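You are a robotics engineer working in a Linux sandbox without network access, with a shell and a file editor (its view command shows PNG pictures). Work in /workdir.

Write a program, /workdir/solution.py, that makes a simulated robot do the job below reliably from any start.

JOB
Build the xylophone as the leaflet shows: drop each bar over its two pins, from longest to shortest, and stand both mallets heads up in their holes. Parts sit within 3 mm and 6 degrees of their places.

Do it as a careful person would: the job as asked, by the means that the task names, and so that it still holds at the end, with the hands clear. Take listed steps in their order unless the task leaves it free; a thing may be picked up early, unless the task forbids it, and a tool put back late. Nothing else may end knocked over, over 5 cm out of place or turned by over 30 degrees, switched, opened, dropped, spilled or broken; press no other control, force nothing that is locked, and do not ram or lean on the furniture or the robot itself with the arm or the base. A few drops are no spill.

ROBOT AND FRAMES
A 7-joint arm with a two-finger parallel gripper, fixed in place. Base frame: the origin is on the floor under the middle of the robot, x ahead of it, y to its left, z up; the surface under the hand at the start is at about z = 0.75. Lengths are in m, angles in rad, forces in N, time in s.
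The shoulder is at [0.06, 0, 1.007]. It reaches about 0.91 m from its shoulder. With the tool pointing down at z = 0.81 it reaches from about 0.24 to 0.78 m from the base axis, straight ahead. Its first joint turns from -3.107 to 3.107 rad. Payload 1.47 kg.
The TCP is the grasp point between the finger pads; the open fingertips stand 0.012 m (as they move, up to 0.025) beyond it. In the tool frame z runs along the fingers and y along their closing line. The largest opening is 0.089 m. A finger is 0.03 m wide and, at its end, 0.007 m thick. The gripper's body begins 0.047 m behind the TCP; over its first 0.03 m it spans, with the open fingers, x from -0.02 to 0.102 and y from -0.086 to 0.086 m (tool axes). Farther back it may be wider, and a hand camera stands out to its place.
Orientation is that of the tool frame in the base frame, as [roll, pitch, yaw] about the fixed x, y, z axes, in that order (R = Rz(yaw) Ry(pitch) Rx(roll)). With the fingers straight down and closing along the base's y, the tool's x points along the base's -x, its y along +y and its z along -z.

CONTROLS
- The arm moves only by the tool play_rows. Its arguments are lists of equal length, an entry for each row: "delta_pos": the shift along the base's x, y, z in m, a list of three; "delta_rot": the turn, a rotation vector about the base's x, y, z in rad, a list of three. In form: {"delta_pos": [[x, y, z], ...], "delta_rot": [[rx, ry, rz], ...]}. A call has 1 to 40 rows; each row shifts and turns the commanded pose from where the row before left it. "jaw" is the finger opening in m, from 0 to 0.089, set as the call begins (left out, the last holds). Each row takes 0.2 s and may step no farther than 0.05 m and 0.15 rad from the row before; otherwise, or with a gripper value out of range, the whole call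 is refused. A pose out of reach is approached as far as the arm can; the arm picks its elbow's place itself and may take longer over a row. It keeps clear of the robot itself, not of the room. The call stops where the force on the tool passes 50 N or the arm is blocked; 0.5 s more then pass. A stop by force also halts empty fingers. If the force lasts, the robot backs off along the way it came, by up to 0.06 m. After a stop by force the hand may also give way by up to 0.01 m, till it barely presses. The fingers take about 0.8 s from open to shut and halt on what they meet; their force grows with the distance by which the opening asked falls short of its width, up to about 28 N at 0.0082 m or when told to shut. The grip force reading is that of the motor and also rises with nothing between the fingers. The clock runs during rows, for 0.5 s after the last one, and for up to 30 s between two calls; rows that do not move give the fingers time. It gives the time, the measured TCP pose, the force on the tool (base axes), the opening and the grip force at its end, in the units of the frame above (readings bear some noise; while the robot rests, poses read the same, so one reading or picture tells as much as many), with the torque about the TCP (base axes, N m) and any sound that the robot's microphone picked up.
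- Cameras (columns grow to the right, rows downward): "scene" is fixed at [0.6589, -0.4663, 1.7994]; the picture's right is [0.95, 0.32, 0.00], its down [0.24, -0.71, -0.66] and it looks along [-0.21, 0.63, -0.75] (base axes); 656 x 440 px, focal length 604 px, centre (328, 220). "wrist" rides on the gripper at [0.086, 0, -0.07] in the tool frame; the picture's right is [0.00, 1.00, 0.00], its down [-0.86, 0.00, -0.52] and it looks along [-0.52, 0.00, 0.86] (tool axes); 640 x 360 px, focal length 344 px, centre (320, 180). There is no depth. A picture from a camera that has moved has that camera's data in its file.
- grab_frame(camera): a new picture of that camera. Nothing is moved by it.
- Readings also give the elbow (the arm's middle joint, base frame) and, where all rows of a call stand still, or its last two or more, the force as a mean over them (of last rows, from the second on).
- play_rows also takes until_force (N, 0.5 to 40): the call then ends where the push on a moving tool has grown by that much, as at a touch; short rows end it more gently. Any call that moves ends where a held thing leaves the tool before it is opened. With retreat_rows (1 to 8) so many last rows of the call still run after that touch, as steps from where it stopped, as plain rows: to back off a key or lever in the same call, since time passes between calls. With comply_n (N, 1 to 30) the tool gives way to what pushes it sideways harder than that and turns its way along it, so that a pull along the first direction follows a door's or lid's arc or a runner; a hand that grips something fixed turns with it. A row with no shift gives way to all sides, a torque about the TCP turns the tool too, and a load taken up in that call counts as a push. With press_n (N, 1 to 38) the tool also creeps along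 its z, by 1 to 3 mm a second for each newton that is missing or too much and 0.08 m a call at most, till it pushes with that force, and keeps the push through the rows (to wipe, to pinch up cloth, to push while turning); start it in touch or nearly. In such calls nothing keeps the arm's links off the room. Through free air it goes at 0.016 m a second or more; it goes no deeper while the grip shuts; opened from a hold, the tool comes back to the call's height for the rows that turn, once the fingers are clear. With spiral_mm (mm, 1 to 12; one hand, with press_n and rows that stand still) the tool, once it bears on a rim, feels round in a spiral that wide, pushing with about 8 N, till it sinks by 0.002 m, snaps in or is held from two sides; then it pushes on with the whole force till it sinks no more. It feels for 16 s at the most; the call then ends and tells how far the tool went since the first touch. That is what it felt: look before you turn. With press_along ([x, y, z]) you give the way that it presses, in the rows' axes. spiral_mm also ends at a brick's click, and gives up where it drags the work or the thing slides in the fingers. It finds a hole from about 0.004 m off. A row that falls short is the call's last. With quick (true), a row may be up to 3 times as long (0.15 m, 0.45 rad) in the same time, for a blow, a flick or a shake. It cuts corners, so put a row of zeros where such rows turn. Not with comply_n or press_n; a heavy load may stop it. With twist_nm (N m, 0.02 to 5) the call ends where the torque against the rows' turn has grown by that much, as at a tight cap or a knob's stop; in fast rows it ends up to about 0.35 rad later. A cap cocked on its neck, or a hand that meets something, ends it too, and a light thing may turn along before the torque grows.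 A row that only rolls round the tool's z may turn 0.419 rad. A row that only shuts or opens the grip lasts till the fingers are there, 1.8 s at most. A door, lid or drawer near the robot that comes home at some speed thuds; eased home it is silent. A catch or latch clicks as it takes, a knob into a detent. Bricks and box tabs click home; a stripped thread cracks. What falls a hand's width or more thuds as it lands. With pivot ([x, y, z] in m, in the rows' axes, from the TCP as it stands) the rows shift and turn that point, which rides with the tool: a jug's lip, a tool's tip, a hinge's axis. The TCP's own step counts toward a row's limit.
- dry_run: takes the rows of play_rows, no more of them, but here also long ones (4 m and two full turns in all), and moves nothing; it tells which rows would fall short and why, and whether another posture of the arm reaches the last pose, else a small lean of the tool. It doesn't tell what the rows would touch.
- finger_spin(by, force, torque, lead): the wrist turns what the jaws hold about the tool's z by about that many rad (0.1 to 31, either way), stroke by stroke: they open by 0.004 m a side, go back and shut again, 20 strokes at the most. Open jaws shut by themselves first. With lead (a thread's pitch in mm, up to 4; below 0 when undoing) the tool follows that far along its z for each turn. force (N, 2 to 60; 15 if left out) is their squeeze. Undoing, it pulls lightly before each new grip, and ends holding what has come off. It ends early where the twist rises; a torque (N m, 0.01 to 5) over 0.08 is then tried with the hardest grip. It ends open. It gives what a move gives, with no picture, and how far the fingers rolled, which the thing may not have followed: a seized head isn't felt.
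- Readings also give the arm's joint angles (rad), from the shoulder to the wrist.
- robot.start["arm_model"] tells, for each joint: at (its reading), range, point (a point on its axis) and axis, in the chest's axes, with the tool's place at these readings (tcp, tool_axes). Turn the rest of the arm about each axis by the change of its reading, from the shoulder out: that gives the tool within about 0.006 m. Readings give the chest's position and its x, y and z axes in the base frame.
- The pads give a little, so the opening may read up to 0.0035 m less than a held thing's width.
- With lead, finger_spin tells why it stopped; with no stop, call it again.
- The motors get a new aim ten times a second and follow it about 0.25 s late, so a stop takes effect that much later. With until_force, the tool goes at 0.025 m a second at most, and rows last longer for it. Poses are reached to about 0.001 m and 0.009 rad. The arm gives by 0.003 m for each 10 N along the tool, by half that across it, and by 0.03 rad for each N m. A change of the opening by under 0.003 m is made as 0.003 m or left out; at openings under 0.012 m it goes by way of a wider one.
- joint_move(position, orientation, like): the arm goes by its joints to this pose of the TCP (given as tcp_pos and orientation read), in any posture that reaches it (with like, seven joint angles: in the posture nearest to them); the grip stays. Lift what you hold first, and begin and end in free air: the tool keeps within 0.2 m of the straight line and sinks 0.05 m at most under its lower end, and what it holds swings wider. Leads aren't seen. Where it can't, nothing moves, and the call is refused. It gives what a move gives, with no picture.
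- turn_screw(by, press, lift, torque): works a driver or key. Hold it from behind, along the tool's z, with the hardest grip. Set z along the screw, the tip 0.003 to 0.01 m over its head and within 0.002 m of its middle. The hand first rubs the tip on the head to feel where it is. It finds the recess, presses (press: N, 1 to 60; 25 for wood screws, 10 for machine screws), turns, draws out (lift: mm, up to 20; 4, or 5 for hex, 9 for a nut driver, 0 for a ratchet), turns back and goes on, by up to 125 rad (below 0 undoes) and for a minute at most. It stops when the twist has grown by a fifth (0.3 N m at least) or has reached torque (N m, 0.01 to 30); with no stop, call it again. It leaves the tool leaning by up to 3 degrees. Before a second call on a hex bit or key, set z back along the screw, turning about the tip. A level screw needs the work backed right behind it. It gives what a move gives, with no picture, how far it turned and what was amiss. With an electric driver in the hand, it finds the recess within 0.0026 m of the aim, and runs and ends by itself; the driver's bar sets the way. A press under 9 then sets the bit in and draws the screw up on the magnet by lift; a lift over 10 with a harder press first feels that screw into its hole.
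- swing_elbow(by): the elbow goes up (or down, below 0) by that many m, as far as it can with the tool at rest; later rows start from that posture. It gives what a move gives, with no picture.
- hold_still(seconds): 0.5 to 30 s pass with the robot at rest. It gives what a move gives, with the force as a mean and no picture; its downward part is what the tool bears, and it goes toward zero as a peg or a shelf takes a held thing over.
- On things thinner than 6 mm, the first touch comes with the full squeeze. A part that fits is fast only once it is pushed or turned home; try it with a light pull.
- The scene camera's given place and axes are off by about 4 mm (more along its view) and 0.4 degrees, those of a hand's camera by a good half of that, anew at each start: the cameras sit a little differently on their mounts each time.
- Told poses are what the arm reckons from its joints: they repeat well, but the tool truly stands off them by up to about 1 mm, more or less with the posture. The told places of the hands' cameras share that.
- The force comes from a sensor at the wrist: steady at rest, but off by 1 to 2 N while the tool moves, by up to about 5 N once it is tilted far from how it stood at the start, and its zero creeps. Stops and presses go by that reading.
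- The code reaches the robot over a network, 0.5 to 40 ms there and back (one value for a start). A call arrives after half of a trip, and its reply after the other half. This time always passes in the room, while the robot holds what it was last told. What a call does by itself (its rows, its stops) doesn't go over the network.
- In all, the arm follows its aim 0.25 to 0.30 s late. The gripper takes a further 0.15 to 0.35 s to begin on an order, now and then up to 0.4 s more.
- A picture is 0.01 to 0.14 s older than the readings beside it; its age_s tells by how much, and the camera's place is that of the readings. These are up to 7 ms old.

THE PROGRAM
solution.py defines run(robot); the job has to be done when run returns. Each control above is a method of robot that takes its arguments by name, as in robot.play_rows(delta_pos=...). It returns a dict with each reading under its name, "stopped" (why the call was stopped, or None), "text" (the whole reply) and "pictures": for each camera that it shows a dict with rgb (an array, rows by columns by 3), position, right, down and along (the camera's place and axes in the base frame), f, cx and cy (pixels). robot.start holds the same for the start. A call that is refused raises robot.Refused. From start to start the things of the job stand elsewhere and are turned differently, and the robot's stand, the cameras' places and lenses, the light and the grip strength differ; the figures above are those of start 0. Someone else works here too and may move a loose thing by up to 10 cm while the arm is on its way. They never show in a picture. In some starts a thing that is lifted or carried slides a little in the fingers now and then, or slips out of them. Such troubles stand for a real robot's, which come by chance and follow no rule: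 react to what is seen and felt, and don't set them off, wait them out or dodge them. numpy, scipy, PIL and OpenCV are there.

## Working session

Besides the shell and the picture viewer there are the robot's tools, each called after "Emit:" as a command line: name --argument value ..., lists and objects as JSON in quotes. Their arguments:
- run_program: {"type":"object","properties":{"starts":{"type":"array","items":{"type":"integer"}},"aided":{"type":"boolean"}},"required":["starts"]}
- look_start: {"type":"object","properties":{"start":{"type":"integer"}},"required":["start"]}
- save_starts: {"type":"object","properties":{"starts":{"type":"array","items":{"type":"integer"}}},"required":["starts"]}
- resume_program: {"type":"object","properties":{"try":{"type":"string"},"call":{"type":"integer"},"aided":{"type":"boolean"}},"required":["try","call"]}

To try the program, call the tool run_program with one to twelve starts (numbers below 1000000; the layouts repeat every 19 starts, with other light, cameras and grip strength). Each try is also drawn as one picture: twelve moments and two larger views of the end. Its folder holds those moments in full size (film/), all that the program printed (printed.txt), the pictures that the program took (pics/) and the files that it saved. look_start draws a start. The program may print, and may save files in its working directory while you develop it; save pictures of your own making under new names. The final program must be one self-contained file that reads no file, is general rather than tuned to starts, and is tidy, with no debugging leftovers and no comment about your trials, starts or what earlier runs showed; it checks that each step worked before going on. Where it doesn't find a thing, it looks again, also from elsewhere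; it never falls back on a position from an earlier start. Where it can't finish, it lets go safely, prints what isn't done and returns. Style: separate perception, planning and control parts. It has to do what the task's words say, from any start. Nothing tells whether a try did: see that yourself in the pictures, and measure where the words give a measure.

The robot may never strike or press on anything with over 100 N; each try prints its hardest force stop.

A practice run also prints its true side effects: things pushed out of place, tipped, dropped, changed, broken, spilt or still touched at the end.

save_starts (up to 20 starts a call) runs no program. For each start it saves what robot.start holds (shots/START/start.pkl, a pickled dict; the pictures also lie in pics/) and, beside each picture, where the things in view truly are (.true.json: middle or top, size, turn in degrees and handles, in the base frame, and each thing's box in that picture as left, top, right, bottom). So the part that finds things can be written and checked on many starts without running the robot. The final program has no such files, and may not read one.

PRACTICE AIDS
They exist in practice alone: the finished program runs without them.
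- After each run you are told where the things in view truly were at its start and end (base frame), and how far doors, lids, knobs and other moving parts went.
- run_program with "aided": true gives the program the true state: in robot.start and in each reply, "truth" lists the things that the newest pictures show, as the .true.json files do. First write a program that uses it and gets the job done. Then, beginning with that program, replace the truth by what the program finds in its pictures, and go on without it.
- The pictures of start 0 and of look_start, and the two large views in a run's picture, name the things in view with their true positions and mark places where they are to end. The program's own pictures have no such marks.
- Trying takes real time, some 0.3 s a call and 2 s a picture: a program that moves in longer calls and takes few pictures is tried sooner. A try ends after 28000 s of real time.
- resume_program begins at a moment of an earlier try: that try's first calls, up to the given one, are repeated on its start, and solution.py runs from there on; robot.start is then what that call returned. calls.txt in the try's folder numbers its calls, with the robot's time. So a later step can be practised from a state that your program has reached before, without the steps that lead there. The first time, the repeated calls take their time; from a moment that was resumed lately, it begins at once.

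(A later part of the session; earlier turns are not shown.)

Emit:
run_program --starts '[3,1,2,4,8,10]'

```text
start 3: the program ran to its end; ended at 708 s after 414 calls; force stops 0; side effects: none; picture: runs/013_start3/film.png
truly, at the start (base frame, m): xylophone frame middle [0.055, 0.46, 0.782], turned 88.0 degrees; red bar middle [-0.252, 0.451, 0.771], turned -2.0 degrees; orange bar middle [0.336, 0.437, 0.771], turned 15.0 degrees; yellow bar middle [-0.358, 0.455, 0.771], turned -2.0 degrees; green bar middle [0.438, 0.464, 0.771], turned 15.0 degrees; teal bar middle [-0.199, 0.449, 0.771], turned -2.0 degrees; blue bar middle [0.284, 0.423, 0.771], turned 15.0 degrees; purple bar middle [-0.305, 0.453, 0.771], turned -2.0 degrees; pink bar middle [0.387, 0.45, 0.771], turned 15.0 degrees; mallet middle [-0.286, 0.33, 0.774], turned 88.0 degrees; mallet middle [0.39, 0.324, 0.774], turned 105.0 degrees; bar board middle [0.369, 0.416, 0.762], turned 15.0 degrees; red plug middle [0.541, 0.561, 0.757], turned 180.0 degrees
truly, at the end (base frame, m): xylophone frame middle [0.055, 0.46, 0.782], turned 88.0 degrees; red bar middle [0.048, 0.299, 0.801], turned 87.0 degrees; orange bar middle [0.05, 0.34, 0.801], turned 87.0 degrees; yellow bar middle [0.053, 0.38, 0.801], turned 88.0 degrees; green bar middle [0.053, 0.42, 0.801], turned 88.0 degrees; teal bar middle [0.055, 0.46, 0.801], turned 87.0 degrees; blue bar middle [0.056, 0.5, 0.801], turned 87.0 degrees; purple bar middle [0.059, 0.54, 0.801], turned 89.0 degrees; pink bar middle [0.06, 0.58, 0.801], turned 86.0 degrees; mallet middle [0.036, 0.635, 0.847], turned -152.0 degrees; mallet middle [0.088, 0.632, 0.847], turned -42.0 degrees; xylophone leaflet middle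 [0.1, 0.856, 0.883], turned -1.0 degrees; bar board middle [0.369, 0.416, 0.762], turned 15.0 degrees
yellow bar: it slipped out of the fingers
The xylophone is built.

start 1: the program ran to its end; ended at 508 s after 340 calls; force stops 0; side effects: none; picture: runs/013_start1/film.png
truly, at the start (base frame, m): xylophone frame middle [0.372, 0.37, 0.782], turned -57.0 degrees; red bar middle [0.171, 0.604, 0.771], turned -45.0 degrees; orange bar middle [0.604, 0.171, 0.771], turned -45.0 degrees; yellow bar middle [0.096, 0.679, 0.771], turned -45.0 degrees; green bar middle [0.754, 0.133, 0.764], turned -12.0 degrees; teal bar middle [0.208, 0.567, 0.771], turned -45.0 degrees; blue bar middle [0.567, 0.208, 0.771], turned -45.0 degrees; purple bar middle [0.133, 0.642, 0.771], turned -45.0 degrees; pink bar middle [0.642, 0.133, 0.771], turned -45.0 degrees; mallet middle [0.063, 0.539, 0.774], turned 45.0 degrees; mallet middle [0.534, 0.068, 0.774], turned 45.0 degrees
truly, at the end (base frame, m): xylophone frame middle [0.372, 0.37, 0.782], turned -57.0 degrees; red bar middle [0.284, 0.504, 0.801], turned -56.0 degrees; orange bar middle [0.306, 0.47, 0.801], turned -56.0 degrees; yellow bar middle [0.328, 0.436, 0.801], turned -57.0 degrees; green bar middle [0.351, 0.403, 0.801], turned -56.0 degrees; teal bar middle [0.372, 0.369, 0.801], turned -57.0 degrees; blue bar middle [0.394, 0.336, 0.801], turned -56.0 degrees; purple bar middle [0.416, 0.303, 0.801], turned -57.0 degrees; pink bar middle [0.438, 0.27, 0.801], turned -56.0 degrees; mallet middle [0.49, 0.239, 0.847], turned 95.0 degrees; mallet middle [0.446, 0.211, 0.847], turned -95.0 degrees; bar board middle [0.604, 0.133, 0.762], turned -45.0 degrees
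The xylophone is built.

start 2: the program ran to its end; ended at 539 s after 349 calls; force stops 0; side effects: none; picture: runs/013_start2/film.png
truly, at the start (base frame, m): xylophone frame middle [0.381, 0.32, 0.782], turned -68.0 degrees; red bar middle [0.171, 0.534, 0.771], turned -45.0 degrees; orange bar middle [0.614, 0.115, 0.771], turned -48.0 degrees; yellow bar middle [0.096, 0.608, 0.771], turned -45.0 degrees; green bar middle [0.729, 0.04, 0.767], turned -26.0 degrees; teal bar middle [0.208, 0.496, 0.771], turned -45.0 degrees; blue bar middle [0.579, 0.155, 0.771], turned -48.0 degrees; purple bar middle [0.133, 0.571, 0.771], turned -45.0 degrees; pink bar middle [0.649, 0.075, 0.771], turned -48.0 degrees; mallet middle [0.063, 0.468, 0.774], turned 45.0 degrees; mallet middle [0.538, 0.016, 0.774], turned 42.0 degrees; bar board middle [0.132, 0.532, 0.762], turned -45.0 degrees; orange t-shirt middle [0.329, 0.71, 0.784], its own corners (two of the hem, then the upper outer ends) [[0.382, 0.769, 0.751], [0.341, 0.71, 0.751], [0.225, 0.739, 0.751], [0.411, 0.704, 0.751]], the middle of its top edge [0.264, 0.661, 0.76], 17% lying open; xylophone leaflet middle [0.686, 0.501, 0.883], turned -35.0 degrees
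truly, at the end (base frame, m): xylophone frame middle [0.381, 0.32, 0.782], turned -68.0 degrees; red bar middle [0.321, 0.468, 0.801], turned -69.0 degrees; orange bar middle [0.336, 0.432, 0.801], turned -69.0 degrees; yellow bar middle [0.351, 0.395, 0.801], turned -69.0 degrees; green bar middle [0.366, 0.358, 0.801], turned -69.0 degrees; teal bar middle [0.381, 0.319, 0.801], turned -68.0 degrees; blue bar middle [0.396, 0.283, 0.801], turned -68.0 degrees; purple bar middle [0.41, 0.246, 0.801], turned -69.0 degrees; pink bar middle [0.426, 0.208, 0.801], turned -68.0 degrees; mallet middle [0.421, 0.149, 0.847], turned -107.0 degrees; mallet middle [0.47, 0.168, 0.847], turned 13.0 degrees; bar board middle [0.61, 0.076, 0.762], turned -48.0 degrees
mallet 2: it doesn't stand in its hole
The xylophone is built.

start 4: the program ran to its end; ended at 908 s after 565 calls; force stops 1, the hardest at 59 N; side effects: none; picture: runs/013_start4/film.png
truly, at the start (base frame, m): xylophone frame middle [0.463, -0.008, 0.782], turned 141.0 degrees; red bar middle [0.444, 0.303, 0.771], turned -93.0 degrees; orange bar middle [0.448, -0.306, 0.771], turned -90.0 degrees; yellow bar middle [0.451, 0.409, 0.771], turned -93.0 degrees; green bar middle [0.515, -0.446, 0.762], turned -79.0 degrees; teal bar middle [0.441, 0.25, 0.771], turned -93.0 degrees; blue bar middle [0.448, -0.253, 0.771], turned -90.0 degrees; purple bar middle [0.447, 0.356, 0.771], turned -93.0 degrees; pink bar middle [0.448, -0.359, 0.771], turned -90.0 degrees; mallet middle [0.324, 0.34, 0.774], turned -3.0 degrees; mallet middle [0.326, -0.33, 0.774], turned 0.0 degrees; bar board middle [0.42, -0.333, 0.762], turned -90.0 degrees; red plug middle [0.562, -0.491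, 0.757], turned 90.0 degrees
truly, at the end (base frame, m): xylophone frame middle [0.463, -0.008, 0.782], turned 141.0 degrees; red bar middle [0.588, -0.108, 0.801], turned -39.0 degrees; orange bar middle [0.557, -0.084, 0.801], turned -39.0 degrees; yellow bar middle [0.525, -0.058, 0.801], turned -39.0 degrees; green bar middle [0.495, -0.033, 0.801], turned -39.0 degrees; teal bar middle [0.463, -0.008, 0.801], turned -39.0 degrees; blue bar middle [0.432, 0.017, 0.801], turned 141.0 degrees; purple bar middle [0.401, 0.041, 0.801], turned -38.0 degrees; pink bar middle [0.369, 0.067, 0.801], turned -38.0 degrees; mallet middle [0.344, 0.121, 0.847], turned 132.0 degrees; mallet middle [0.311, 0.081, 0.847], turned -107.0 degrees; bar board middle [0.418, 0.331, 0.762], turned -94.0 degrees
blue bar: it slipped out of the fingers
blue bar: it slipped out of the fingers
mallet 2: it has been moved
mallet 2: a finger met something
mallet 2: it has been moved
mallet 2: it has been moved
The xylophone is built.

start 8: the program ran to its end; ended at 500 s after 330 calls; force stops 0; side effects: none; picture: runs/013_start8/film.png
truly, at the start (base frame, m): xylophone frame middle [0.45, 0.381, 0.782], turned -57.0 degrees; red bar middle [0.296, 0.655, 0.771], turned -45.0 degrees; orange bar middle [0.71, 0.206, 0.771], turned -45.0 degrees; yellow bar middle [0.221, 0.73, 0.771], turned -45.0 degrees; green bar middle [0.838, 0.134, 0.761], turned 129.0 degrees; teal bar middle [0.334, 0.618, 0.771], turned -45.0 degrees; blue bar middle [0.707, 0.283, 0.769], turned 131.0 degrees; purple bar middle [0.259, 0.693, 0.771], turned -45.0 degrees; pink bar middle [0.748, 0.169, 0.771], turned -45.0 degrees; mallet middle [0.189, 0.589, 0.774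], turned 45.0 degrees; mallet middle [0.64, 0.103, 0.774], turned 45.0 degrees
truly, at the end (base frame, m): xylophone frame middle [0.45, 0.381, 0.782], turned -57.0 degrees; red bar middle [0.364, 0.516, 0.801], turned -58.0 degrees; orange bar middle [0.385, 0.481, 0.801], turned -57.0 degrees; yellow bar middle [0.406, 0.448, 0.801], turned -57.0 degrees; green bar middle [0.427, 0.415, 0.801], turned 123.0 degrees; teal bar middle [0.449, 0.381, 0.801], turned -57.0 degrees; blue bar middle [0.471, 0.347, 0.801], turned 124.0 degrees; purple bar middle [0.494, 0.313, 0.801], turned -57.0 degrees; pink bar middle [0.515, 0.28, 0.801], turned -57.0 degrees; mallet middle [0.566, 0.248, 0.847], turned 94.0 degrees; mallet middle [0.522, 0.221, 0.847], turned -105.0 degrees; bar board middle [0.708, 0.168, 0.762], turned -45.0 degrees
The xylophone is built.

start 10: the program ran to its end; ended at 559 s after 365 calls; force stops 0; side effects: none; picture: runs/013_start10/film.png
truly, at the start (base frame, m): xylophone frame middle [0.367, 0.42, 0.782], turned 7.0 degrees; red bar middle [0.117, 0.637, 0.771], turned -45.0 degrees; orange bar middle [0.569, 0.224, 0.771], turned -34.0 degrees; yellow bar middle [0.034, 0.723, 0.771], turned -41.0 degrees; green bar middle [0.656, 0.165, 0.771], turned -34.0 degrees; teal bar middle [0.192, 0.598, 0.768], turned -73.0 degrees; blue bar middle [0.525, 0.255, 0.771], turned -34.0 degrees; purple bar middle [0.08, 0.674, 0.771], turned -45.0 degrees; pink bar middle [0.613, 0.195, 0.771], turned -34.0 degrees; mallet middle [0.01, 0.572, 0.774], turned 45.0 degrees; mallet middle [0.519, 0.11, 0.774], turned 56.0 degrees; bar board middle [0.575, 0.186, 0.762], turned -34.0 degrees
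truly, at the end (base frame, m): xylophone frame middle [0.367, 0.42, 0.782], turned 7.0 degrees; red bar middle [0.209, 0.398, 0.801], turned 7.0 degrees; orange bar middle [0.247, 0.404, 0.801], turned 7.0 degrees; yellow bar middle [0.287, 0.409, 0.801], turned 8.0 degrees; green bar middle [0.327, 0.414, 0.801], turned 8.0 degrees; teal bar middle [0.367, 0.42, 0.801], turned 7.0 degrees; blue bar middle [0.407, 0.425, 0.801], turned 7.0 degrees; purple bar middle [0.446, 0.43, 0.801], turned 8.0 degrees; pink bar middle [0.486, 0.435, 0.801], turned 7.0 degrees; mallet middle [0.537, 0.467, 0.847], turned 149.0 degrees; mallet middle [0.542, 0.416, 0.847], turned -91.0 degrees; bar board middle [0.575, 0.186, 0.762], turned -34.0 degrees; red plug middle [0.78, 0.156, 0.757], turned 135.0 degrees; xylophone leaflet middle [0.633, 0.733, 0.883], turned -44.0 degrees
truly, parts that move: synthesizer tune knob turns from 0 (shut) to 270 (open) degrees: 135 at the start, 135 to 135 on the way, 135 at the end; synthesizer speed knob turns from 0 (shut) to 270 (open) degrees: 135 at the start, 135 to 135 on the way, 135 at the end
The xylophone is built.
```

```bash
cd /workdir && grep -n -A60 "pink bar: done" runs/013_start4/notes.txt | cut -c1-220 | head -150
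```

```text
136:pink bar: done
137-   #326/p88 elbow -0.0948 0.0000
138-   #333/p90 measure mallet [0.3242, 0.3406, 0.7739] 1.0500 [0.3292 0.4252 0.7755 yaw 86.7 pitch 0.6 roll -0.0]
139-   #339/p92 measure mallet [0.3243, 0.3403, 0.7747] 0.8850 [0.3293 0.4250 0.7747 yaw 86.6 pitch 0.3 roll -0.0]
140-   #339/p92 grasp mallet [0.3293 0.4250 0.7747 yaw 86.6 pitch 0.3 roll -0.0] [86.6215, 40.3981, 0.0] 0.0260 [0.3248, 0.3485, 0.7881]
141-   #342/p93 pre mm[0.1, -0.2, 0.1] deg[0.0, 0.1, 0.0] all=1.00 shaft=1.00 tip=1.00
142-   #345/p93 gripped 0.0099 mm[-0.0, 0.5, 0.0] deg[0.1, -0.0, 0.1]
143-   #346/p93 place [141.293, -49.9515, -0.0046]
144-   #347/p93 elbow 0.0079 0.0000
145-   #352/p94 held mm[-0.8, -0.5, -0.2] deg[-0.0, -0.0, -0.1] all=0.94 shaft=0.93 tip=1.00
146-   #352/p94 track mm[-0.3, -0.1, 0.2] deg[-0.0, -0.0, -0.0] all=0.99 block=1.00 pin=0.94 socket=1.00
147-   #354/p94 probe [-0.0004, 0.0009, 0.0003]
148-   #356/p95 at the touch mm[0.2, -0.2, 0.0] deg[-0.0, 0.0, 0.2]
149-   #356/p95 by the touch mm[0.4, -0.2, -0.4] deg[-0.0, 0.3, 0.1]
150-   #356/p95 socket [-0.0003, 0.0004, 0.0] all=0.67 socket=1.00
151-   #359/p95 lowered [0.0003, 0.0001, -0.0] [0.3, -0.8, 1.7]
152-   #363/p96 track mm[0.1, -0.1, 0.1] deg[0.0, 0.0, 0.0] all=0.92 block=0.89 pin=1.00 socket=1.00
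153-   #364/p96 in place mallet mm[-0.6, -0.2, 0.0] deg[-0.0, 0.2, -0.1] all=0.96 head=1.00 shaft=0.96
154-mallet 1: done
155-   #374/p100 measure mallet [0.478, 0.3175, 0.7734] 1.0500 [0.4032 0.2343 0.7622 yaw -92.7 pitch 2.0 roll -0.0]
156-   #380/p102 measure mallet [0.4073, 0.3192, 0.7593] 0.9700 None
157-   #380/p102 grasp mallet [0.4032 0.2343 0.7622 yaw -92.7 pitch 2.0 roll -0.0] [-92.738, 42.06, 0.0] 0.0260 [0.4071, 0.3165, 0.7791]
158-   #383/p103 pre mm[0.5, -0.4, -0.1] deg[0.0, -0.2, -0.2] all=0.34 shaft=0.28 tip=1.00
159-mallet 2: it has been moved
160-   #394/p106 measure mallet [0.4765, 0.318, 0.7721] 1.0500 [0.4735 0.2302 0.7626 yaw -92.7 pitch 0.6 roll -0.0]
161-   #400/p108 measure mallet [0.4775, 0.3151, 0.7617] 0.9700 [0.4846 0.4260 0.7598 yaw 86.2 pitch -0.6 roll -0.0]
162-   #400/p108 grasp mallet [0.4846 0.4260 0.7598 yaw 86.2 pitch -0.6 roll -0.0] [86.2277, 39.4839, 0.0] 0.0260 [0.4793, 0.3457, 0.7793]
163-   #403/p109 pre mm[0.6, 0.4, -0.0] deg[-0.0, -0.0, 0.1] all=0.54 shaft=0.50 tip=1.00
164-   #405/p109 touched [-0.0008, 0.0002, 0.0095]
165-mallet 2: a finger met something
166-   #411/p110 frame [0.837, 0.8315, 0.301, 0.1024, 0.2622, 0.1556, 0.2532]
167-   #414/p111 track mm[-0.5, 0.0, -0.3] deg[-0.0, -0.0, -0.0] all=0.93 block=1.00 felt=0.82 pin=0.75 plate=0.99 socket=1.00
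168-   #414/p111 in place mallet mm[1.5, -0.0, -0.2] deg[0.0, -0.3, 1.2] all=0.24 head=0.21 shaft=0.26
169-   #417/p112 track mm[0.8, -0.4, 0.3] deg[0.0, 0.0, -0.0] all=0.87 block=1.00 felt=0.74 pin=0.77 plate=0.83 socket=1.00
170-   #417/p112 in place mallet mm[-2.1, -0.2, 0.2] deg[0.0, 1.4, -0.7] all=0.21 head=0.27 shaft=0.20
171-   #420/p113 track mm[-0.1, -0.2, 0.3] deg[0.0, -0.0, -0.0] all=0.89 block=1.00 felt=0.87 pin=0.75 plate=0.86 socket=1.00
172-   #420/p113 in place mallet mm[0.0, 0.0, 0.0] deg[0.0, 0.2, -0.5] all=0.21 shaft=0.21
173-   #429/p116 measure mallet [0.4784, 0.3184, 0.7731] 1.0500 None
174-   #435/p118 measure mallet [0.4809, 0.3581, 0.7728] 1.0500 [0.4032 0.2342 0.7618 yaw -93.0 pitch 0.8 roll 0.0]
175-   #441/p120 measure mallet [0.4077, 0.3191, 0.7606] 0.9700 None
176-   #441/p120 grasp mallet [0.4032 0.2342 0.7618 yaw -93.0 pitch 0.8 roll 0.0] [-93.0325, 40.9559, 0.0] 0.0260 [0.4075, 0.315, 0.7792]
177-   #444/p121 pre mm[0.0, 0.5, -0.1] deg[-0.0, -0.2, 0.2] all=0.22 shaft=0.16 tip=1.00
178-mallet 2: it has been moved
179-   #449/p122 frame [0.8533, 0.8533, 0.3188, 0.2256, 0.1394, 0.1732, 0.1875]
180-   #452/p123 track mm[-0.1, 0.2, -0.4] deg[-0.0, -0.0, -0.1] all=0.98 block=1.00 felt=1.00 pin=0.91 plate=0.99 socket=1.00
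181-   #452/p123 in place mallet mm[1.2, -0.0, -0.1] deg[0.0, -0.4, 0.8] all=0.21 head=0.17 shaft=0.22
182-   #455/p124 track mm[0.2, -0.1, 0.4] deg[-0.0, -0.0, -0.1] all=0.86 block=1.00 felt=0.89 pin=0.78 plate=0.60 socket=1.00
183-   #455/p124 in place mallet mm[-2.1, -0.2, 0.3] deg[0.0, 1.4, -0.9] all=0.20 head=0.33 shaft=0.18
184-   #458/p125 track mm[-0.0, -0.4, 0.3] deg[0.0, 0.0, 0.1] all=0.87 block=1.00 felt=0.71 pin=0.72 plate=0.89 socket=1.00
185-   #458/p125 in place mallet mm[0.0, 0.1, 0.0] deg[0.0, 0.1, -0.5] all=0.20 shaft=0.20
186-   #467/p128 measure mallet [0.4767, 0.319, 0.7725] 1.0500 [0.4030 0.2345 0.7619 yaw -93.1 pitch 0.3 roll 0.0]
187-   #473/p130 measure mallet [0.4076, 0.3193, 0.7613] 0.9700 None
188-   #473/p130 grasp mallet [0.4030 0.2345 0.7619 yaw -93.1 pitch 0.3 roll 0.0] [-93.0888, 40.4569, 0.0] 0.0260 [0.4074, 0.3145, 0.7793]
189-   #476/p131 pre mm[0.0, 0.9, -0.1] deg[-0.0, -0.1, 0.5] all=0.29 shaft=0.22 tip=1.00
190-mallet 2: it has been moved
191-   #481/p132 frame [0.8757, 0.8865, 0.2995, 0.2364, 0.1208, 0.1724, 0.1368]
192-   #484/p133 track mm[-0.4, 0.0, -0.2] deg[0.0, -0.0, 0.0] all=0.92 block=1.00 felt=0.73 pin=0.72 plate=1.00 socket=1.00
193-   #484/p133 in place mallet mm[0.9, -0.1, -0.0] deg[0.0, -0.4, 0.7] all=0.22 head=0.21 shaft=0.22
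194-   #487/p134 track mm[0.4, -0.1, 0.4] deg[-0.0, -0.0, -0.0] all=0.87 block=1.00 felt=0.88 pin=0.78 plate=0.62 socket=1.00
195-   #487/p134 in place mallet mm[-1.9, -0.1, 0.2] deg[-0.0, 1.3, -0.9] all=0.23 head=0.29 shaft=0.22
196-   #490/p135 track mm[0.3, -0.2, 0.0] deg[0.0, 0.0, -0.0] all=0.84 block=1.00 felt=0.81 pin=0.67 plate=0.78 socket=1.00
```

View /workdir/runs/013_start4/film.png

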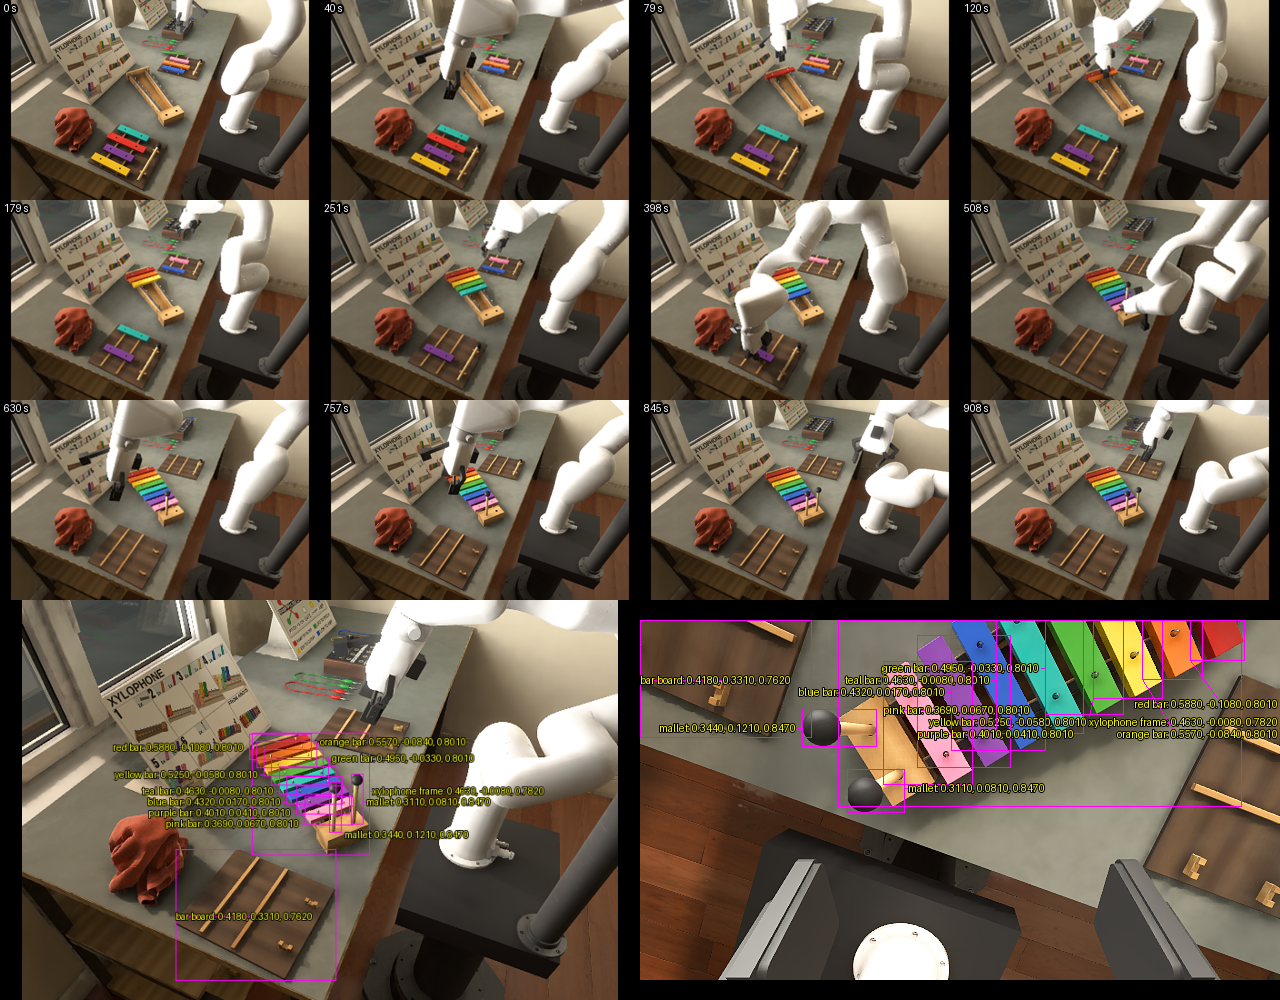

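```bash
cd /workdir && sed -n '/teal bar: done/,/blue bar: done/p' runs/013_start4/notes.txt | cut -c1-260; echo ......; tail -42 runs/013_start4/notes.txt | cut -c1-260
```

```text
teal bar: done
   #181/p50 measure blue bar [0.4488, -0.2529, 0.7771] 0.8850 [0.4488 -0.2530 0.7776 yaw -179.9 pitch -0.2 roll 0.2]
   #181/p50 grasp blue bar [0.4488 -0.2530 0.7776 yaw -179.9 pitch -0.2 roll 0.2] [0.0712, 0.2225, -0.1755] 0.0400 [0.4408, -0.253, 0.7916]
   #184/p51 pre mm[-0.2, 0.4, -0.3] deg[-0.0, 0.1, -0.0] all=1.00 end=1.00 hole=1.00 side=1.00
   #187/p51 gripped 0.0279 mm[0.0, 0.2, 0.0] deg[0.1, 0.0, -0.3]
   #188/p51 place [51.3387, 0.0081, -0.0105]
   #189/p51 ROBOT stopped in row 4: the held thing left the tool; the commanded pose is now the measured one [0.009, 0.023, -0.511, 2.271, 0.012, 0.843, -0.635]
blue bar: it slipped out of the fingers
   #192/p52 frame [0.8771, 0.8737, 0.2834, 0.3818, 0.15, 0.1512, 0.1155]
   #195/p53 track mm[-0.4, 0.3, -0.5] deg[-0.0, -0.0, -0.0] all=0.91 block=0.98 felt=0.95 pin=0.66 plate=0.97 socket=1.00
   #195/p53 in place blue bar mm[0.6, -0.3, 0.2] deg[0.0, -0.8, 0.5] all=0.32 end=0.00 hole=0.72 side=0.12
   #198/p54 track mm[0.4, -0.1, 0.4] deg[0.0, -0.0, 0.0] all=0.91 block=1.00 felt=0.91 pin=0.88 plate=0.68 socket=1.00
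   #198/p54 in place blue bar mm[-1.2, -0.1, -0.2] deg[0.0, -0.2, -0.6] all=0.30 end=0.00 hole=0.65 side=0.14
   #201/p55 track mm[-0.0, 0.0, 0.2] deg[0.0, 0.0, -0.0] all=0.85 block=1.00 felt=0.76 pin=0.73 plate=0.92 socket=1.00
   #201/p55 in place blue bar mm[-0.1, 0.2, -0.2] deg[-0.0, 0.1, 1.6] all=0.28 end=0.00 hole=0.68 side=0.16
   #210/p58 measure blue bar [0.453, -0.2411, 0.774] 1.0500 [0.4521 -0.2409 0.7734 yaw 137.6 pitch -5.3 roll -5.1]
   #216/p60 measure blue bar [0.4521, -0.2409, 0.7734] 0.8850 [0.4521 -0.2413 0.7740 yaw 137.6 pitch -5.4 roll -5.9]
   #216/p60 grasp blue bar [0.4521 -0.2413 0.7740 yaw 137.6 pitch -5.4 roll -5.9] [-42.3846, 5.386, 5.8783] 0.0400 [0.4442, -0.2361, 0.7871]
   #219/p61 pre mm[-0.0, 0.5, 0.0] deg[0.0, -0.1, -0.1] all=1.00 end=1.00 hole=1.00 side=1.00
   #222/p61 gripped 0.0279 mm[0.0, -0.3, -0.0] deg[0.1, -0.0, 0.3]
   #223/p61 place [51.2788, 0.1603, 0.0134]
   #224/p61 ROBOT stopped in row 5: the held thing left the tool; the commanded pose is now the measured one [-0.304, -0.044, -0.195, 2.365, 0.108, 0.74, -0.075]
blue bar: it slipped out of the fingers
   #227/p62 frame [0.898, 0.8946, 0.273, 0.3418, 0.1637, 0.15, 0.1317]
   #230/p63 track mm[-0.4, 0.2, -0.6] deg[-0.0, 0.0, -0.0] all=0.90 block=0.98 felt=0.95 pin=0.66 plate=0.96 socket=1.00
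   #230/p63 in place blue bar mm[0.6, 0.1, 0.1] deg[0.1, -0.5, -0.3] all=0.25 end=0.00 hole=0.53 side=0.12
   #233/p64 track mm[0.5, -0.1, 0.6] deg[0.0, -0.0, 0.0] all=0.85 block=1.00 felt=0.90 pin=0.63 plate=0.78 socket=1.00
   #233/p64 in place blue bar mm[-2.3, 0.2, -0.2] deg[0.0, -0.2, -0.1] all=0.33 end=0.00 hole=0.78 side=0.11
   #236/p65 track mm[-0.4, -0.1, 0.3] deg[0.0, -0.0, 0.0] all=0.90 block=1.00 felt=0.89 pin=0.82 plate=0.83 socket=1.00
   #236/p65 in place blue bar mm[0.1, 0.4, -0.4] deg[0.0, -0.8, 0.7] all=0.34 end=0.00 hole=0.90 side=0.15
   #245/p68 measure blue bar [0.4293, -0.2262, 0.774] 1.0500 [0.4284 -0.2259 0.7691 yaw 93.1 pitch -6.5 roll 2.0]
   #251/p70 measure blue bar [0.4284, -0.2259, 0.7691] 0.8850 [0.4283 -0.2265 0.7689 yaw 93.1 pitch -6.0 roll 1.4]
   #251/p70 grasp blue bar [0.4283 -0.2265 0.7689 yaw 93.1 pitch -6.0 roll 1.4] [-86.9454, 6.0261, -1.4463] 0.0400 [0.4282, -0.2171, 0.7819]
   #254/p71 pre mm[0.2, 0.3, 0.3] deg[-0.0, -0.0, -0.1] all=1.00 end=1.00 hole=1.00 side=1.00
   #256/p71 touched [-0.0004, 0.0002, 0.0045]
   #258/p71 gripped 0.0279 mm[-0.0, -0.2, -0.0] deg[0.1, 0.0, -0.1]
   #259/p71 place [51.3118, -0.1156, 0.0421]
   #263/p72 held mm[-0.7, 0.6, -0.7] deg[-0.0, 0.2, 0.0] all=0.90 end=0.50 hole=0.90 side=1.00
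   #263/p72 track mm[-0.3, 0.6, -0.4] deg[-0.0, 0.0, -0.0] all=0.90 block=1.00 felt=0.79 pin=0.81 socket=1.00
   #264/p72 lowered [0.0001, 0.0001, 0.0007] 0.0018 [-0.6, -0.4, 0.4]
   #266/p73 down mm[-0.5, -0.2, 0.8] deg[-0.1, 0.4, 0.1]
   #271/p74 track mm[0.2, -0.1, 0.0] deg[0.0, 0.0, 0.0] all=0.89 block=1.00 felt=0.68 pin=0.90 socket=1.00
   #271/p74 in place blue bar mm[-0.8, -0.0, 0.1] deg[-0.0, 0.1, -0.1] all=0.99 end=1.00 hole=0.97 side=1.00
blue bar: done
......
   #540/p148 ROBOT out of reach, approached as far as the arm can: row 1 (row 1: the arm would meet the robot's body; short by 0.03 m and 0.0 rad) [-0.374, -1.213, -0.459, 2.806, 0.276, 1.782, 1.265]
   #541/p149 frame [0.9479, 0.9526, 0.4787, 0.4717, 0.4623, 0.4554, 0.4306]
   #542/p149 ROBOT stops so far: 1 | stopped in row 3: the arm was blocked (arm near the robot's body); the commanded pose is now the measured one [-0.41, -1.255, -0.466, 2.697, 0.257, 1.953, 1.285]
   #543/p150 frame [0.9476, 0.9384, 0.4645, 0.4858, 0.4575, 0.4319, 0.4211]
   #544/p150 ROBOT stops so far: 2, the hardest at 59 N | stopped in row 7: the force on the tool passed its limit at 59 N (the readings are from after the stop); the commanded pose is now the measured one [-0.278, -1.44, -0.424, 2.564, 0.093, 2.255, 1.105]
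   #545/p151 frame [0.9479, 0.9289, 0.4692, 0.4811, 0.4623, 0.4366, 0.5048]
   #546/p151 ROBOT stops so far: 3, the hardest at 59 N | stopped in row 7: the arm was blocked (arm near the robot's body); the commanded pose is now the measured one [-0.424, -0.99, -0.194, 2.498, 0.086, 1.972, 0.611]
   #547/p152 frame [0.9431, 0.9384, 0.4692, 0.5047, 0.5, 0.4178, 0.4498]
   #548/p152 ROBOT stops so far: 3, the hardest at 59 N [0.553, 0.37, 0.62, 1.477, -0.269, 1.016, 0.15]
   #549/p152 ROBOT stops so far: 3, the hardest at 59 N [0.552, 0.368, 0.62, 1.478, -0.267, 1.014, 0.15]
   #550/p153 frame [0.0, 0.1705, 0.0861, 0.1875, 0.1809, 0.1087, 0.1359]
   #551/p154 frame [0.5592, 0.564, 0.3286, 0.2419, 0.2877, 0.3318, 0.2629]
   #552/p154 ROBOT stops so far: 3, the hardest at 59 N [-0.026, -0.597, 0.138, 2.416, 0.12, 0.969, -0.099]
   #553/p154 ROBOT stops so far: 3, the hardest at 59 N [-0.026, -0.595, 0.14, 2.414, 0.119, 0.97, -0.098]
   #554/p155 frame [0.8439, 0.8439, 0.3488, 0.3575, 0.2353, 0.1982, 0.3039]
   #555/p155 ROBOT stops so far: 3, the hardest at 59 N [0.211, -0.213, -0.058, 1.95, -0.01, 1.405, -1.321]
   #556/p155 ROBOT stops so far: 3, the hardest at 59 N [0.211, -0.213, -0.058, 1.95, -0.01, 1.403, -1.319]
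   #557/p156 track mm[-0.2, 0.3, -0.2] deg[-0.0, -0.0, 0.0] all=0.91 block=1.00 felt=0.76 pin=0.78 plate=0.97
   #557/p156 in place red bar mm[-0.1, 0.7, -0.3] deg[0.1, 0.2, 0.0] all=1.00 end=1.00 hole=1.00 side=1.00
   #557/p156 in place orange bar mm[-0.1, 0.8, 0.1] deg[0.2, -0.2, -0.6] all=1.00 end=1.00 hole=1.00 side=1.00
   #557/p156 in place yellow bar mm[0.4, -0.2, 0.3] deg[0.3, -0.1, -0.3] all=1.00 end=1.00 hole=1.00 side=1.00
   #557/p156 in place green bar mm[-0.2, 0.5, 0.0] deg[0.1, 0.0, 0.0] all=0.96 end=1.00 hole=1.00 side=0.94
   #557/p156 in place teal bar mm[0.1, 0.0, -0.0] deg[-0.1, 0.1, -0.3] all=0.93 end=1.00 hole=1.00 side=0.88
   #557/p156 in place blue bar mm[-0.6, 0.4, -0.6] deg[0.6, -0.1, -0.1] all=0.99 end=1.00 hole=0.97 side=1.00
   #557/p156 in place purple bar mm[0.2, 0.5, 0.1] deg[0.0, 0.1, 0.9] all=0.96 end=1.00 hole=0.90 side=1.00
   #557/p156 in place pink bar mm[-0.1, -0.3, 0.1] deg[-0.2, 0.1, 0.3] all=0.97 end=1.00 hole=0.93 side=1.00
   #557/p156 in place mallet mm[0.6, 0.1, 0.0] deg[0.0, 0.1, -0.1] all=0.97 head=0.96 shaft=0.97
   #557/p156 in place mallet mm[0.2, -0.1, 0.2] deg[-0.0, 0.0, -0.1] all=0.85 head=0.88 shaft=0.85
looking it over: done
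   #558/p156 ROBOT stops so far: 3, the hardest at 59 N [0.159, -1.176, 0.361, 2.644, 0.34, 1.295, -0.03]
   #559/p156 ROBOT stops so far: 3, the hardest at 59 N [0.159, -1.171, 0.36, 2.642, 0.339, 1.295, -0.031]
   #561/p157 ROBOT stops so far: 3, the hardest at 59 N [0.042, -0.234, 0.559, 2.004, 0.129, 1.34, -0.112]
   #561/p157 elbow -0.0371 0.0000
   #562/p157 ROBOT stops so far: 3, the hardest at 59 N [0.654, -0.194, 0.014, 2.004, 0.003, 1.333, -0.003]
   #563/p157 ROBOT stops so far: 3, the hardest at 59 N [0.326, -1.127, -0.243, 2.667, -0.162, 1.239, -0.152]
   #564/p157 ROBOT stops so far: 3, the hardest at 59 N [0.328, -1.124, -0.241, 2.665, -0.162, 1.239, -0.152]
   #565/p158 track mm[0.2, -0.2, 0.4] deg[0.0, 0.0, -0.1] all=0.93 block=1.00 felt=1.00 pin=0.81
   #565/p158 track mm[0.1, 0.3, 0.0] deg[-0.0, -0.0, 0.1] all=0.90 block=1.00 felt=0.56 pin=0.90
   #565/p158 lean mm[0.1, -0.3, -0.0] deg[-0.0, -0.0, -0.0] all=0.82 head=0.88 shaft=0.81
   #565/p158 lean mm[0.1, -0.3, -0.1] deg[-0.0, 0.0, 0.1] all=0.81 head=0.90 shaft=0.78
setting the mallets upright: done
The xylophone is built.
```

```bash
cd /workdir && sed -n '/orange bar: done/,/yellow bar: done/p' runs/013_start3/notes.txt | cut -c1-260; echo ......; sed -n '/mallet 1: done/,$p' runs/013_start2/notes.txt | cut -c1-260; grep -h -E "lean|lowered.*|probe|socket \[" runs/013_start*/notes.txt | grep -v "lowered.*0.00[0-9]* \[" | cut -c1-160
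```

```text
orange bar: done
   #91/p26 elbow -0.0126 0.1801
   #98/p28 measure yellow bar [-0.3584, 0.4551, 0.7776] 0.8850 [-0.3583 0.4551 0.7774 yaw 87.7 pitch -0.3 roll 0.5]
   #98/p28 grasp yellow bar [-0.3583 0.4551 0.7774 yaw 87.7 pitch -0.3 roll 0.5] [87.6943, -0.2888, 0.5023] 0.0400 [-0.3585, 0.4472, 0.7914]
   #101/p29 pre mm[0.4, -0.6, -0.1] deg[0.0, -0.2, -0.0] all=1.00 end=1.00 hole=1.00 side=1.00
   #104/p29 gripped 0.0279 mm[0.0, -0.4, 0.0] deg[-0.1, 0.0, 0.1]
   #105/p29 place [177.3938, -0.1325, 0.0123]
   #106/p29 ROBOT stopped in row 5: the held thing left the tool; the commanded pose is now the measured one [1.391, 0.752, 1.093, 1.649, -0.707, 1.185, 0.918]
yellow bar: it slipped out of the fingers
   #109/p30 frame [0.8368, 0.8368, 0.0737, 0.0891, 0.273, 0.5677, 0.1958]
   #110/p30 elbow 0.1651 0.0000
   #114/p31 track mm[-0.1, -0.1, -0.0] deg[0.0, -0.0, -0.0] all=0.89 block=1.00 felt=0.96 pin=0.83 plate=0.60 socket=1.00
   #114/p31 in place yellow bar mm[-0.5, 0.3, 0.3] deg[-0.1, 1.1, -0.5] all=0.27 end=0.00 hole=0.80 side=0.03
   #117/p32 track mm[-0.2, 0.2, 0.0] deg[-0.0, 0.0, 0.0] all=0.88 felt=1.00 pin=0.78 plate=0.78
   #117/p32 in place yellow bar mm[0.0, -1.4, 0.9] deg[-0.0, -0.1, 0.7] all=0.27 end=0.00 hole=0.78 side=0.04
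   #120/p33 track mm[0.4, -0.2, 0.2] deg[-0.0, -0.0, -0.0] all=0.89 block=1.00 felt=0.97 pin=0.89 plate=0.53 socket=1.00
   #120/p33 in place yellow bar mm[-0.2, -0.3, -0.1] deg[-0.1, -0.2, -0.0] all=0.24 end=0.00 hole=0.75 side=0.09
   #121/p33 elbow -0.0376 0.1501
   #126/p34 elbow 0.1483 0.1801
   #133/p36 measure yellow bar [-0.3468, 0.4575, 0.774] 1.0500 [-0.3469 0.4578 0.7786 yaw -92.9 pitch 0.2 roll 3.6]
   #139/p38 measure yellow bar [-0.3469, 0.4578, 0.7786] 0.8850 [-0.3466 0.4583 0.7776 yaw 87.1 pitch -0.2 roll 0.8]
   #139/p38 grasp yellow bar [-0.3466 0.4583 0.7776 yaw 87.1 pitch -0.2 roll 0.8] [87.0724, -0.1993, 0.7889] 0.0330 [-0.3468, 0.4504, 0.7916]
   #142/p39 pre mm[0.3, -0.6, -0.3] deg[-0.0, -0.3, -0.1] all=1.00 end=1.00 hole=1.00 side=1.00
   #144/p39 touched [0.0002, 0.0007, 0.0031]
   #146/p39 gripped 0.0279 mm[0.0, 0.6, 0.0] deg[0.1, 0.0, -0.0]
   #147/p39 place [177.4495, 0.1319, -0.013]
   #151/p40 held mm[0.1, -0.6, -0.4] deg[-0.0, 0.4, -0.2] all=1.00 hole=1.00 side=1.00
   #151/p40 track mm[0.3, -0.5, -0.6] deg[0.0, -0.0, -0.2] all=0.76 felt=0.94 pin=0.84 plate=0.50
   #152/p40 lowered [0.0008, 0.0, 0.0007] 0.0036 [0.1, -0.2, 0.0]
   #154/p41 down mm[-0.3, 0.1, 0.1] deg[-0.0, 0.0, -0.1]
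   #159/p42 track mm[-0.3, -0.1, 0.1] deg[0.0, 0.1, 0.1] all=0.95 felt=0.93 pin=0.96 plate=1.00
   #159/p42 in place yellow bar mm[-0.8, -0.2, 0.4] deg[0.0, -0.1, 0.4] all=1.00 end=1.00 hole=1.00 side=1.00
yellow bar: done
......
mallet 1: done
   #288/p76 measure mallet [0.5369, 0.0176, 0.773] 1.0500 [0.4808 0.0810 0.7739 yaw 131.6 pitch 0.3 roll 0.0]
   #294/p78 measure mallet [0.5372, 0.0174, 0.7734] 0.9700 [0.4808 0.0809 0.7744 yaw 131.5 pitch 0.5 roll 0.0]
   #294/p78 grasp mallet [0.4808 0.0809 0.7744 yaw 131.5 pitch 0.5 roll 0.0] [131.521, 46.3111, -0.0] 0.0260 [0.5396, 0.0145, 0.7869]
   #297/p79 pre mm[-1.2, 0.5, -0.0] deg[0.0, 0.0, 0.0] all=1.00 shaft=1.00 tip=1.00
   #300/p79 gripped 0.0099 mm[-0.0, 0.7, -0.0] deg[-0.0, 0.0, 0.0]
   #301/p79 place [21.877, -44.0563, -0.0184]
   #302/p79 elbow 0.0556 0.0000
   #307/p80 held mm[-0.6, 1.0, 0.0] deg[-0.0, 0.1, 0.3] all=0.79 shaft=0.74 tip=1.00
   #307/p80 track mm[-0.4, -1.3, 0.0] deg[0.0, 0.0, -0.1] all=1.00 block=1.00 pin=1.00 socket=1.00
   #309/p80 probe [0.0004, 0.0001, 0.0012]
   #311/p81 at the touch mm[0.4, -0.3, 0.0] deg[0.0, 0.0, -0.4]
   #311/p81 by the touch mm[1.2, -0.3, -1.2] deg[0.0, 0.8, -0.4]
   #311/p81 socket [-0.0004, -0.0003, 0.0] all=0.67 socket=1.00
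   #314/p81 lowered [0.0002, 0.0005, -0.0001] [-0.4, 0.4, 0.2]
   #318/p82 track mm[0.1, -0.3, -0.0] deg[0.0, 0.0, 0.0] all=0.99 block=1.00 pin=0.94
   #319/p82 in place mallet mm[1.4, 0.3, -0.9] deg[0.0, 0.8, -2.0] all=0.64 head=0.50 shaft=0.67
mallet 2: it doesn't stand in its hole
   #322/p83 frame [0.825, 0.8333, 0.4156, 0.3786, 0.3964, 0.211, 0.1833]
   #325/p84 track mm[0.4, -0.3, 0.1] deg[0.0, 0.0, -0.0] all=0.86 block=0.98 felt=0.76 pin=0.91 socket=0.50
   #325/p84 in place mallet mm[0.7, 0.2, -0.0] deg[0.0, 0.2, 0.7] all=0.97 head=1.00 shaft=0.96
mallet 2: done
   #328/p85 frame [0.8761, 0.867, 0.43, 0.3818, 0.397, 0.1852, 0.344]
   #331/p86 track mm[0.6, 0.3, 0.2] deg[0.0, 0.0, -0.0] all=0.89 block=1.00 felt=0.73 pin=0.88 socket=0.62
   #331/p86 in place red bar mm[0.1, -0.8, 0.0] deg[-0.0, -0.1, -0.5] all=0.70 side=1.00
   #331/p86 in place orange bar mm[1.0, -0.1, 0.5] deg[0.1, -0.3, -0.7] all=1.00 end=1.00 hole=1.00 side=1.00
   #331/p86 in place yellow bar mm[1.2, 0.1, 0.5] deg[0.1, -0.1, -0.6] all=0.99 end=1.00 hole=1.00 side=0.99
   #331/p86 in place green bar mm[0.9, 0.1, 0.2] deg[-0.3, -0.1, -0.7] all=1.00 end=1.00 hole=1.00 side=1.00
   #331/p86 in place teal bar mm[0.1, -0.9, 0.3] deg[-0.5, 0.4, -0.5] all=0.99 end=1.00 hole=0.95 side=1.00
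   #331/p86 in place blue bar mm[0.7, -0.2, -0.0] deg[-0.6, 0.2, 0.0] all=1.00 end=1.00 hole=1.00 side=1.00
   #331/p86 in place purple bar mm[0.3, 0.3, 0.0] deg[-0.6, 0.0, -0.7] all=1.00 end=1.00 hole=1.00 side=1.00
   #331/p86 in place pink bar mm[0.2, -0.4, 0.1] deg[-0.4, 0.0, -0.1] all=1.00 end=1.00 hole=1.00 side=1.00
   #331/p86 in place mallet mm[-1.5, 0.4, 0.1] deg[0.0, 1.0, 1.5] all=0.98 head=1.00 shaft=0.97
   #331/p86 in place mallet mm[0.6, 0.1, -0.0] deg[0.0, 0.1, 0.6] all=1.00 head=1.00 shaft=1.00
looking it over: done
   #337/p88 track mm[-0.8, 0.3, -0.1] deg[0.0, -0.0, -0.0] all=0.89 block=1.00 felt=0.50 pin=0.85 plate=1.00
   #337/p88 track mm[-0.1, 0.0, 0.1] deg[-0.0, 0.0, 0.1] all=0.87 block=1.00 pin=0.69
   #337/p88 lean mm[0.0, 0.1, -0.6] deg[-0.0, 2.1, 1.6] all=0.90 head=0.98 shaft=0.87
   #337/p88 lean mm[0.3, -0.1, 0.0] deg[0.0, -0.1, 0.9] all=0.78 head=0.92 shaft=0.74
   #349/p90 track mm[-0.0, 0.1, -0.2] deg[0.0, -0.0, -0.1] all=0.93 block=1.00 felt=0.61 pin=0.84 plate=1.00
   #349/p90 track mm[0.2, -0.1, 0.2] deg[-0.0, 0.0, 0.1] all=0.92 block=1.00 pin=0.81
   #349/p90 lean mm[0.2, 0.1, -0.7] deg[0.0, 0.0, 0.2] all=0.90 head=0.85 shaft=0.91
   #349/p90 lean mm[0.4, -0.1, -0.0] deg[-0.0, -0.1, -0.2] all=0.76 head=0.90 shaft=0.72
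setting the mallets upright: done
The xylophone is built.
   #276/p74 probe [0.001, -0.0008, 0.0001]
   #278/p75 socket [-0.0001, 0.0001, 0.0] all=0.67 socket=1.00
   #281/p75 lowered [-0.0007, 0.0003, -0.0002] [0.3, 0.1, 0.6]
   #315/p84 probe [0.0005, -0.0005, -0.0005]
   #317/p85 socket [-0.0001, 0.0006, 0.0] all=0.67 socket=1.00
   #320/p85 lowered [-0.0002, 0.0006, -0.0002] [0.7, -0.6, 1.0]
   #340/p91 lean mm[0.1, 0.3, 0.2] deg[-0.0, -0.2, -0.1] all=0.88 head=0.94 shaft=0.85
   #340/p91 lean mm[0.2, -0.0, -0.2] deg[-0.0, 0.1, 0.1] all=0.74 head=1.00 shaft=0.66
   #283/p75 probe [0.0004, -0.0007, -0.0001]
   #285/p76 socket [-0.0001, 0.0004, 0.0] all=0.67 socket=1.00
   #288/p76 lowered [-0.0001, 0.0005, 0.0002] [-0.1, 0.2, 0.9]
   #325/p86 probe [0.0001, 0.0003, 0.0005]
   #327/p87 socket [0.0001, 0.0003, 0.0] all=0.67 socket=1.00
   #330/p87 lowered [0.0001, -0.0001, -0.0] [0.4, -0.2, 0.7]
   #353/p94 lean mm[-0.3, 0.2, -0.2] deg[0.0, 0.1, 0.0] all=0.89 head=1.00 shaft=0.85
   #353/p94 lean mm[-0.2, 0.3, 0.6] deg[0.0, -2.0, 0.5] all=0.72 head=0.92 shaft=0.65
   #365/p96 lean mm[-0.2, -0.1, 0.1] deg[-0.0, 0.1, -0.1] all=0.86 head=0.96 shaft=0.83
   #365/p96 lean mm[-0.2, 0.2, 0.2] deg[-0.0, 0.4, 0.4] all=0.79 head=0.83 shaft=0.77
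   #268/p70 probe [0.0, -0.0004, 0.0008]
   #270/p71 socket [-0.0002, 0.0005, 0.0] all=0.67 socket=1.00
   #273/p71 lowered [-0.0001, -0.0002, -0.0003] [0.2, 0.3, -0.2]
   #309/p80 probe [0.0004, 0.0001, 0.0012]
   #311/p81 socket [-0.0004, -0.0003, 0.0] all=0.67 socket=1.00
   #314/p81 lowered [0.0002, 0.0005, -0.0001] [-0.4, 0.4, 0.2]
   #337/p88 lean mm[0.0, 0.1, -0.6] deg[-0.0, 2.1, 1.6] all=0.90 head=0.98 shaft=0.87
   #337/p88 lean mm[0.3, -0.1, 0.0] deg[0.0, -0.1, 0.9] all=0.78 head=0.92 shaft=0.74
   #349/p90 lean mm[0.2, 0.1, -0.7] deg[0.0, 0.0, 0.2] all=0.90 head=0.85 shaft=0.91
   #349/p90 lean mm[0.4, -0.1, -0.0] deg[-0.0, -0.1, -0.2] all=0.76 head=0.90 shaft=0.72
   #343/p84 probe [0.0002, -0.0001, 0.0009]
   #345/p85 socket [0.0003, -0.0001, 0.0] all=0.67 socket=1.00
   #348/p85 lowered [0.0001, -0.0001, -0.0003] [0.2, 0.4, 0.7]
   #390/p94 probe [0.0001, -0.0002, 0.0003]
   #392/p95 socket [-0.0, -0.0, 0.0] all=0.67 socket=1.00
   #395/p95 lowered [0.0002, 0.0002, 0.0001] [0.7, -0.1, 0.6]
   #414/p100 lean mm[0.1, 0.2, -0.8] deg[0.0, -0.0, -0.1] all=0.75 head=0.98 shaft=0.66
   #414/p100 lean mm[0.1, 0.1, -0.3] deg[-0.0, -0.2, -0.5] all=0.84 head=1.00 shaft=0.78
   #354/p94 probe [-0.0004, 0.0009, 0.0003]
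   #356/p95 socket [-0.0003, 0.0004, 0.0] all=0.67 socket=1.00
   #359/p95 lowered [0.0003, 0.0001, -0.0] [0.3, -0.8, 1.7]
   #529/p146 probe [0.0004, -0.0008, 0.0004]
   #531/p147 socket [0.0, 0.0003, 0.0] all=0.67 socket=1.00
   #534/p147 lowered [0.0001, 0.0, -0.0003] [-1.2, -1.2, 1.8]
   #565/p158 lean mm[0.1, -0.3, -0.0] deg[-0.0, -0.0, -0.0] all=0.82 head=0.88 shaft=0.81
   #565/p158 lean mm[0.1, -0.3, -0.1] deg[-0.0, 0.0, 0.1] all=0.81 head=0.90 shaft=0.78
   #266/p70 probe [0.0004, 0.0004, 0.0003]
   #268/p71 socket [-0.0003, -0.0004, -0.0] all=0.67 socket=1.00
   #271/p71 lowered [-0.0008, -0.0007, 0.0001] [-0.1, 0.0, 0.6]
   #305/p80 probe [0.0006, 0.0006, -0.0001]
   #307/p81 socket [0.0003, 0.0, 0.0] all=0.67 socket=1.00
   #310/p81 lowered [-0.0006, 0.0002, 0.0001] [-0.1, 0.4, 0.4]
   #330/p87 lean mm[0.1, -0.2, 0.3] deg[0.0, -0.0, -0.2] all=0.87 head=0.98 shaft=0.83
   #330/p87 lean mm[0.2, -0.6, -0.1] deg[0.0, 0.3, -0.1] all=0.72 head=1.00 shaft=0.63
```

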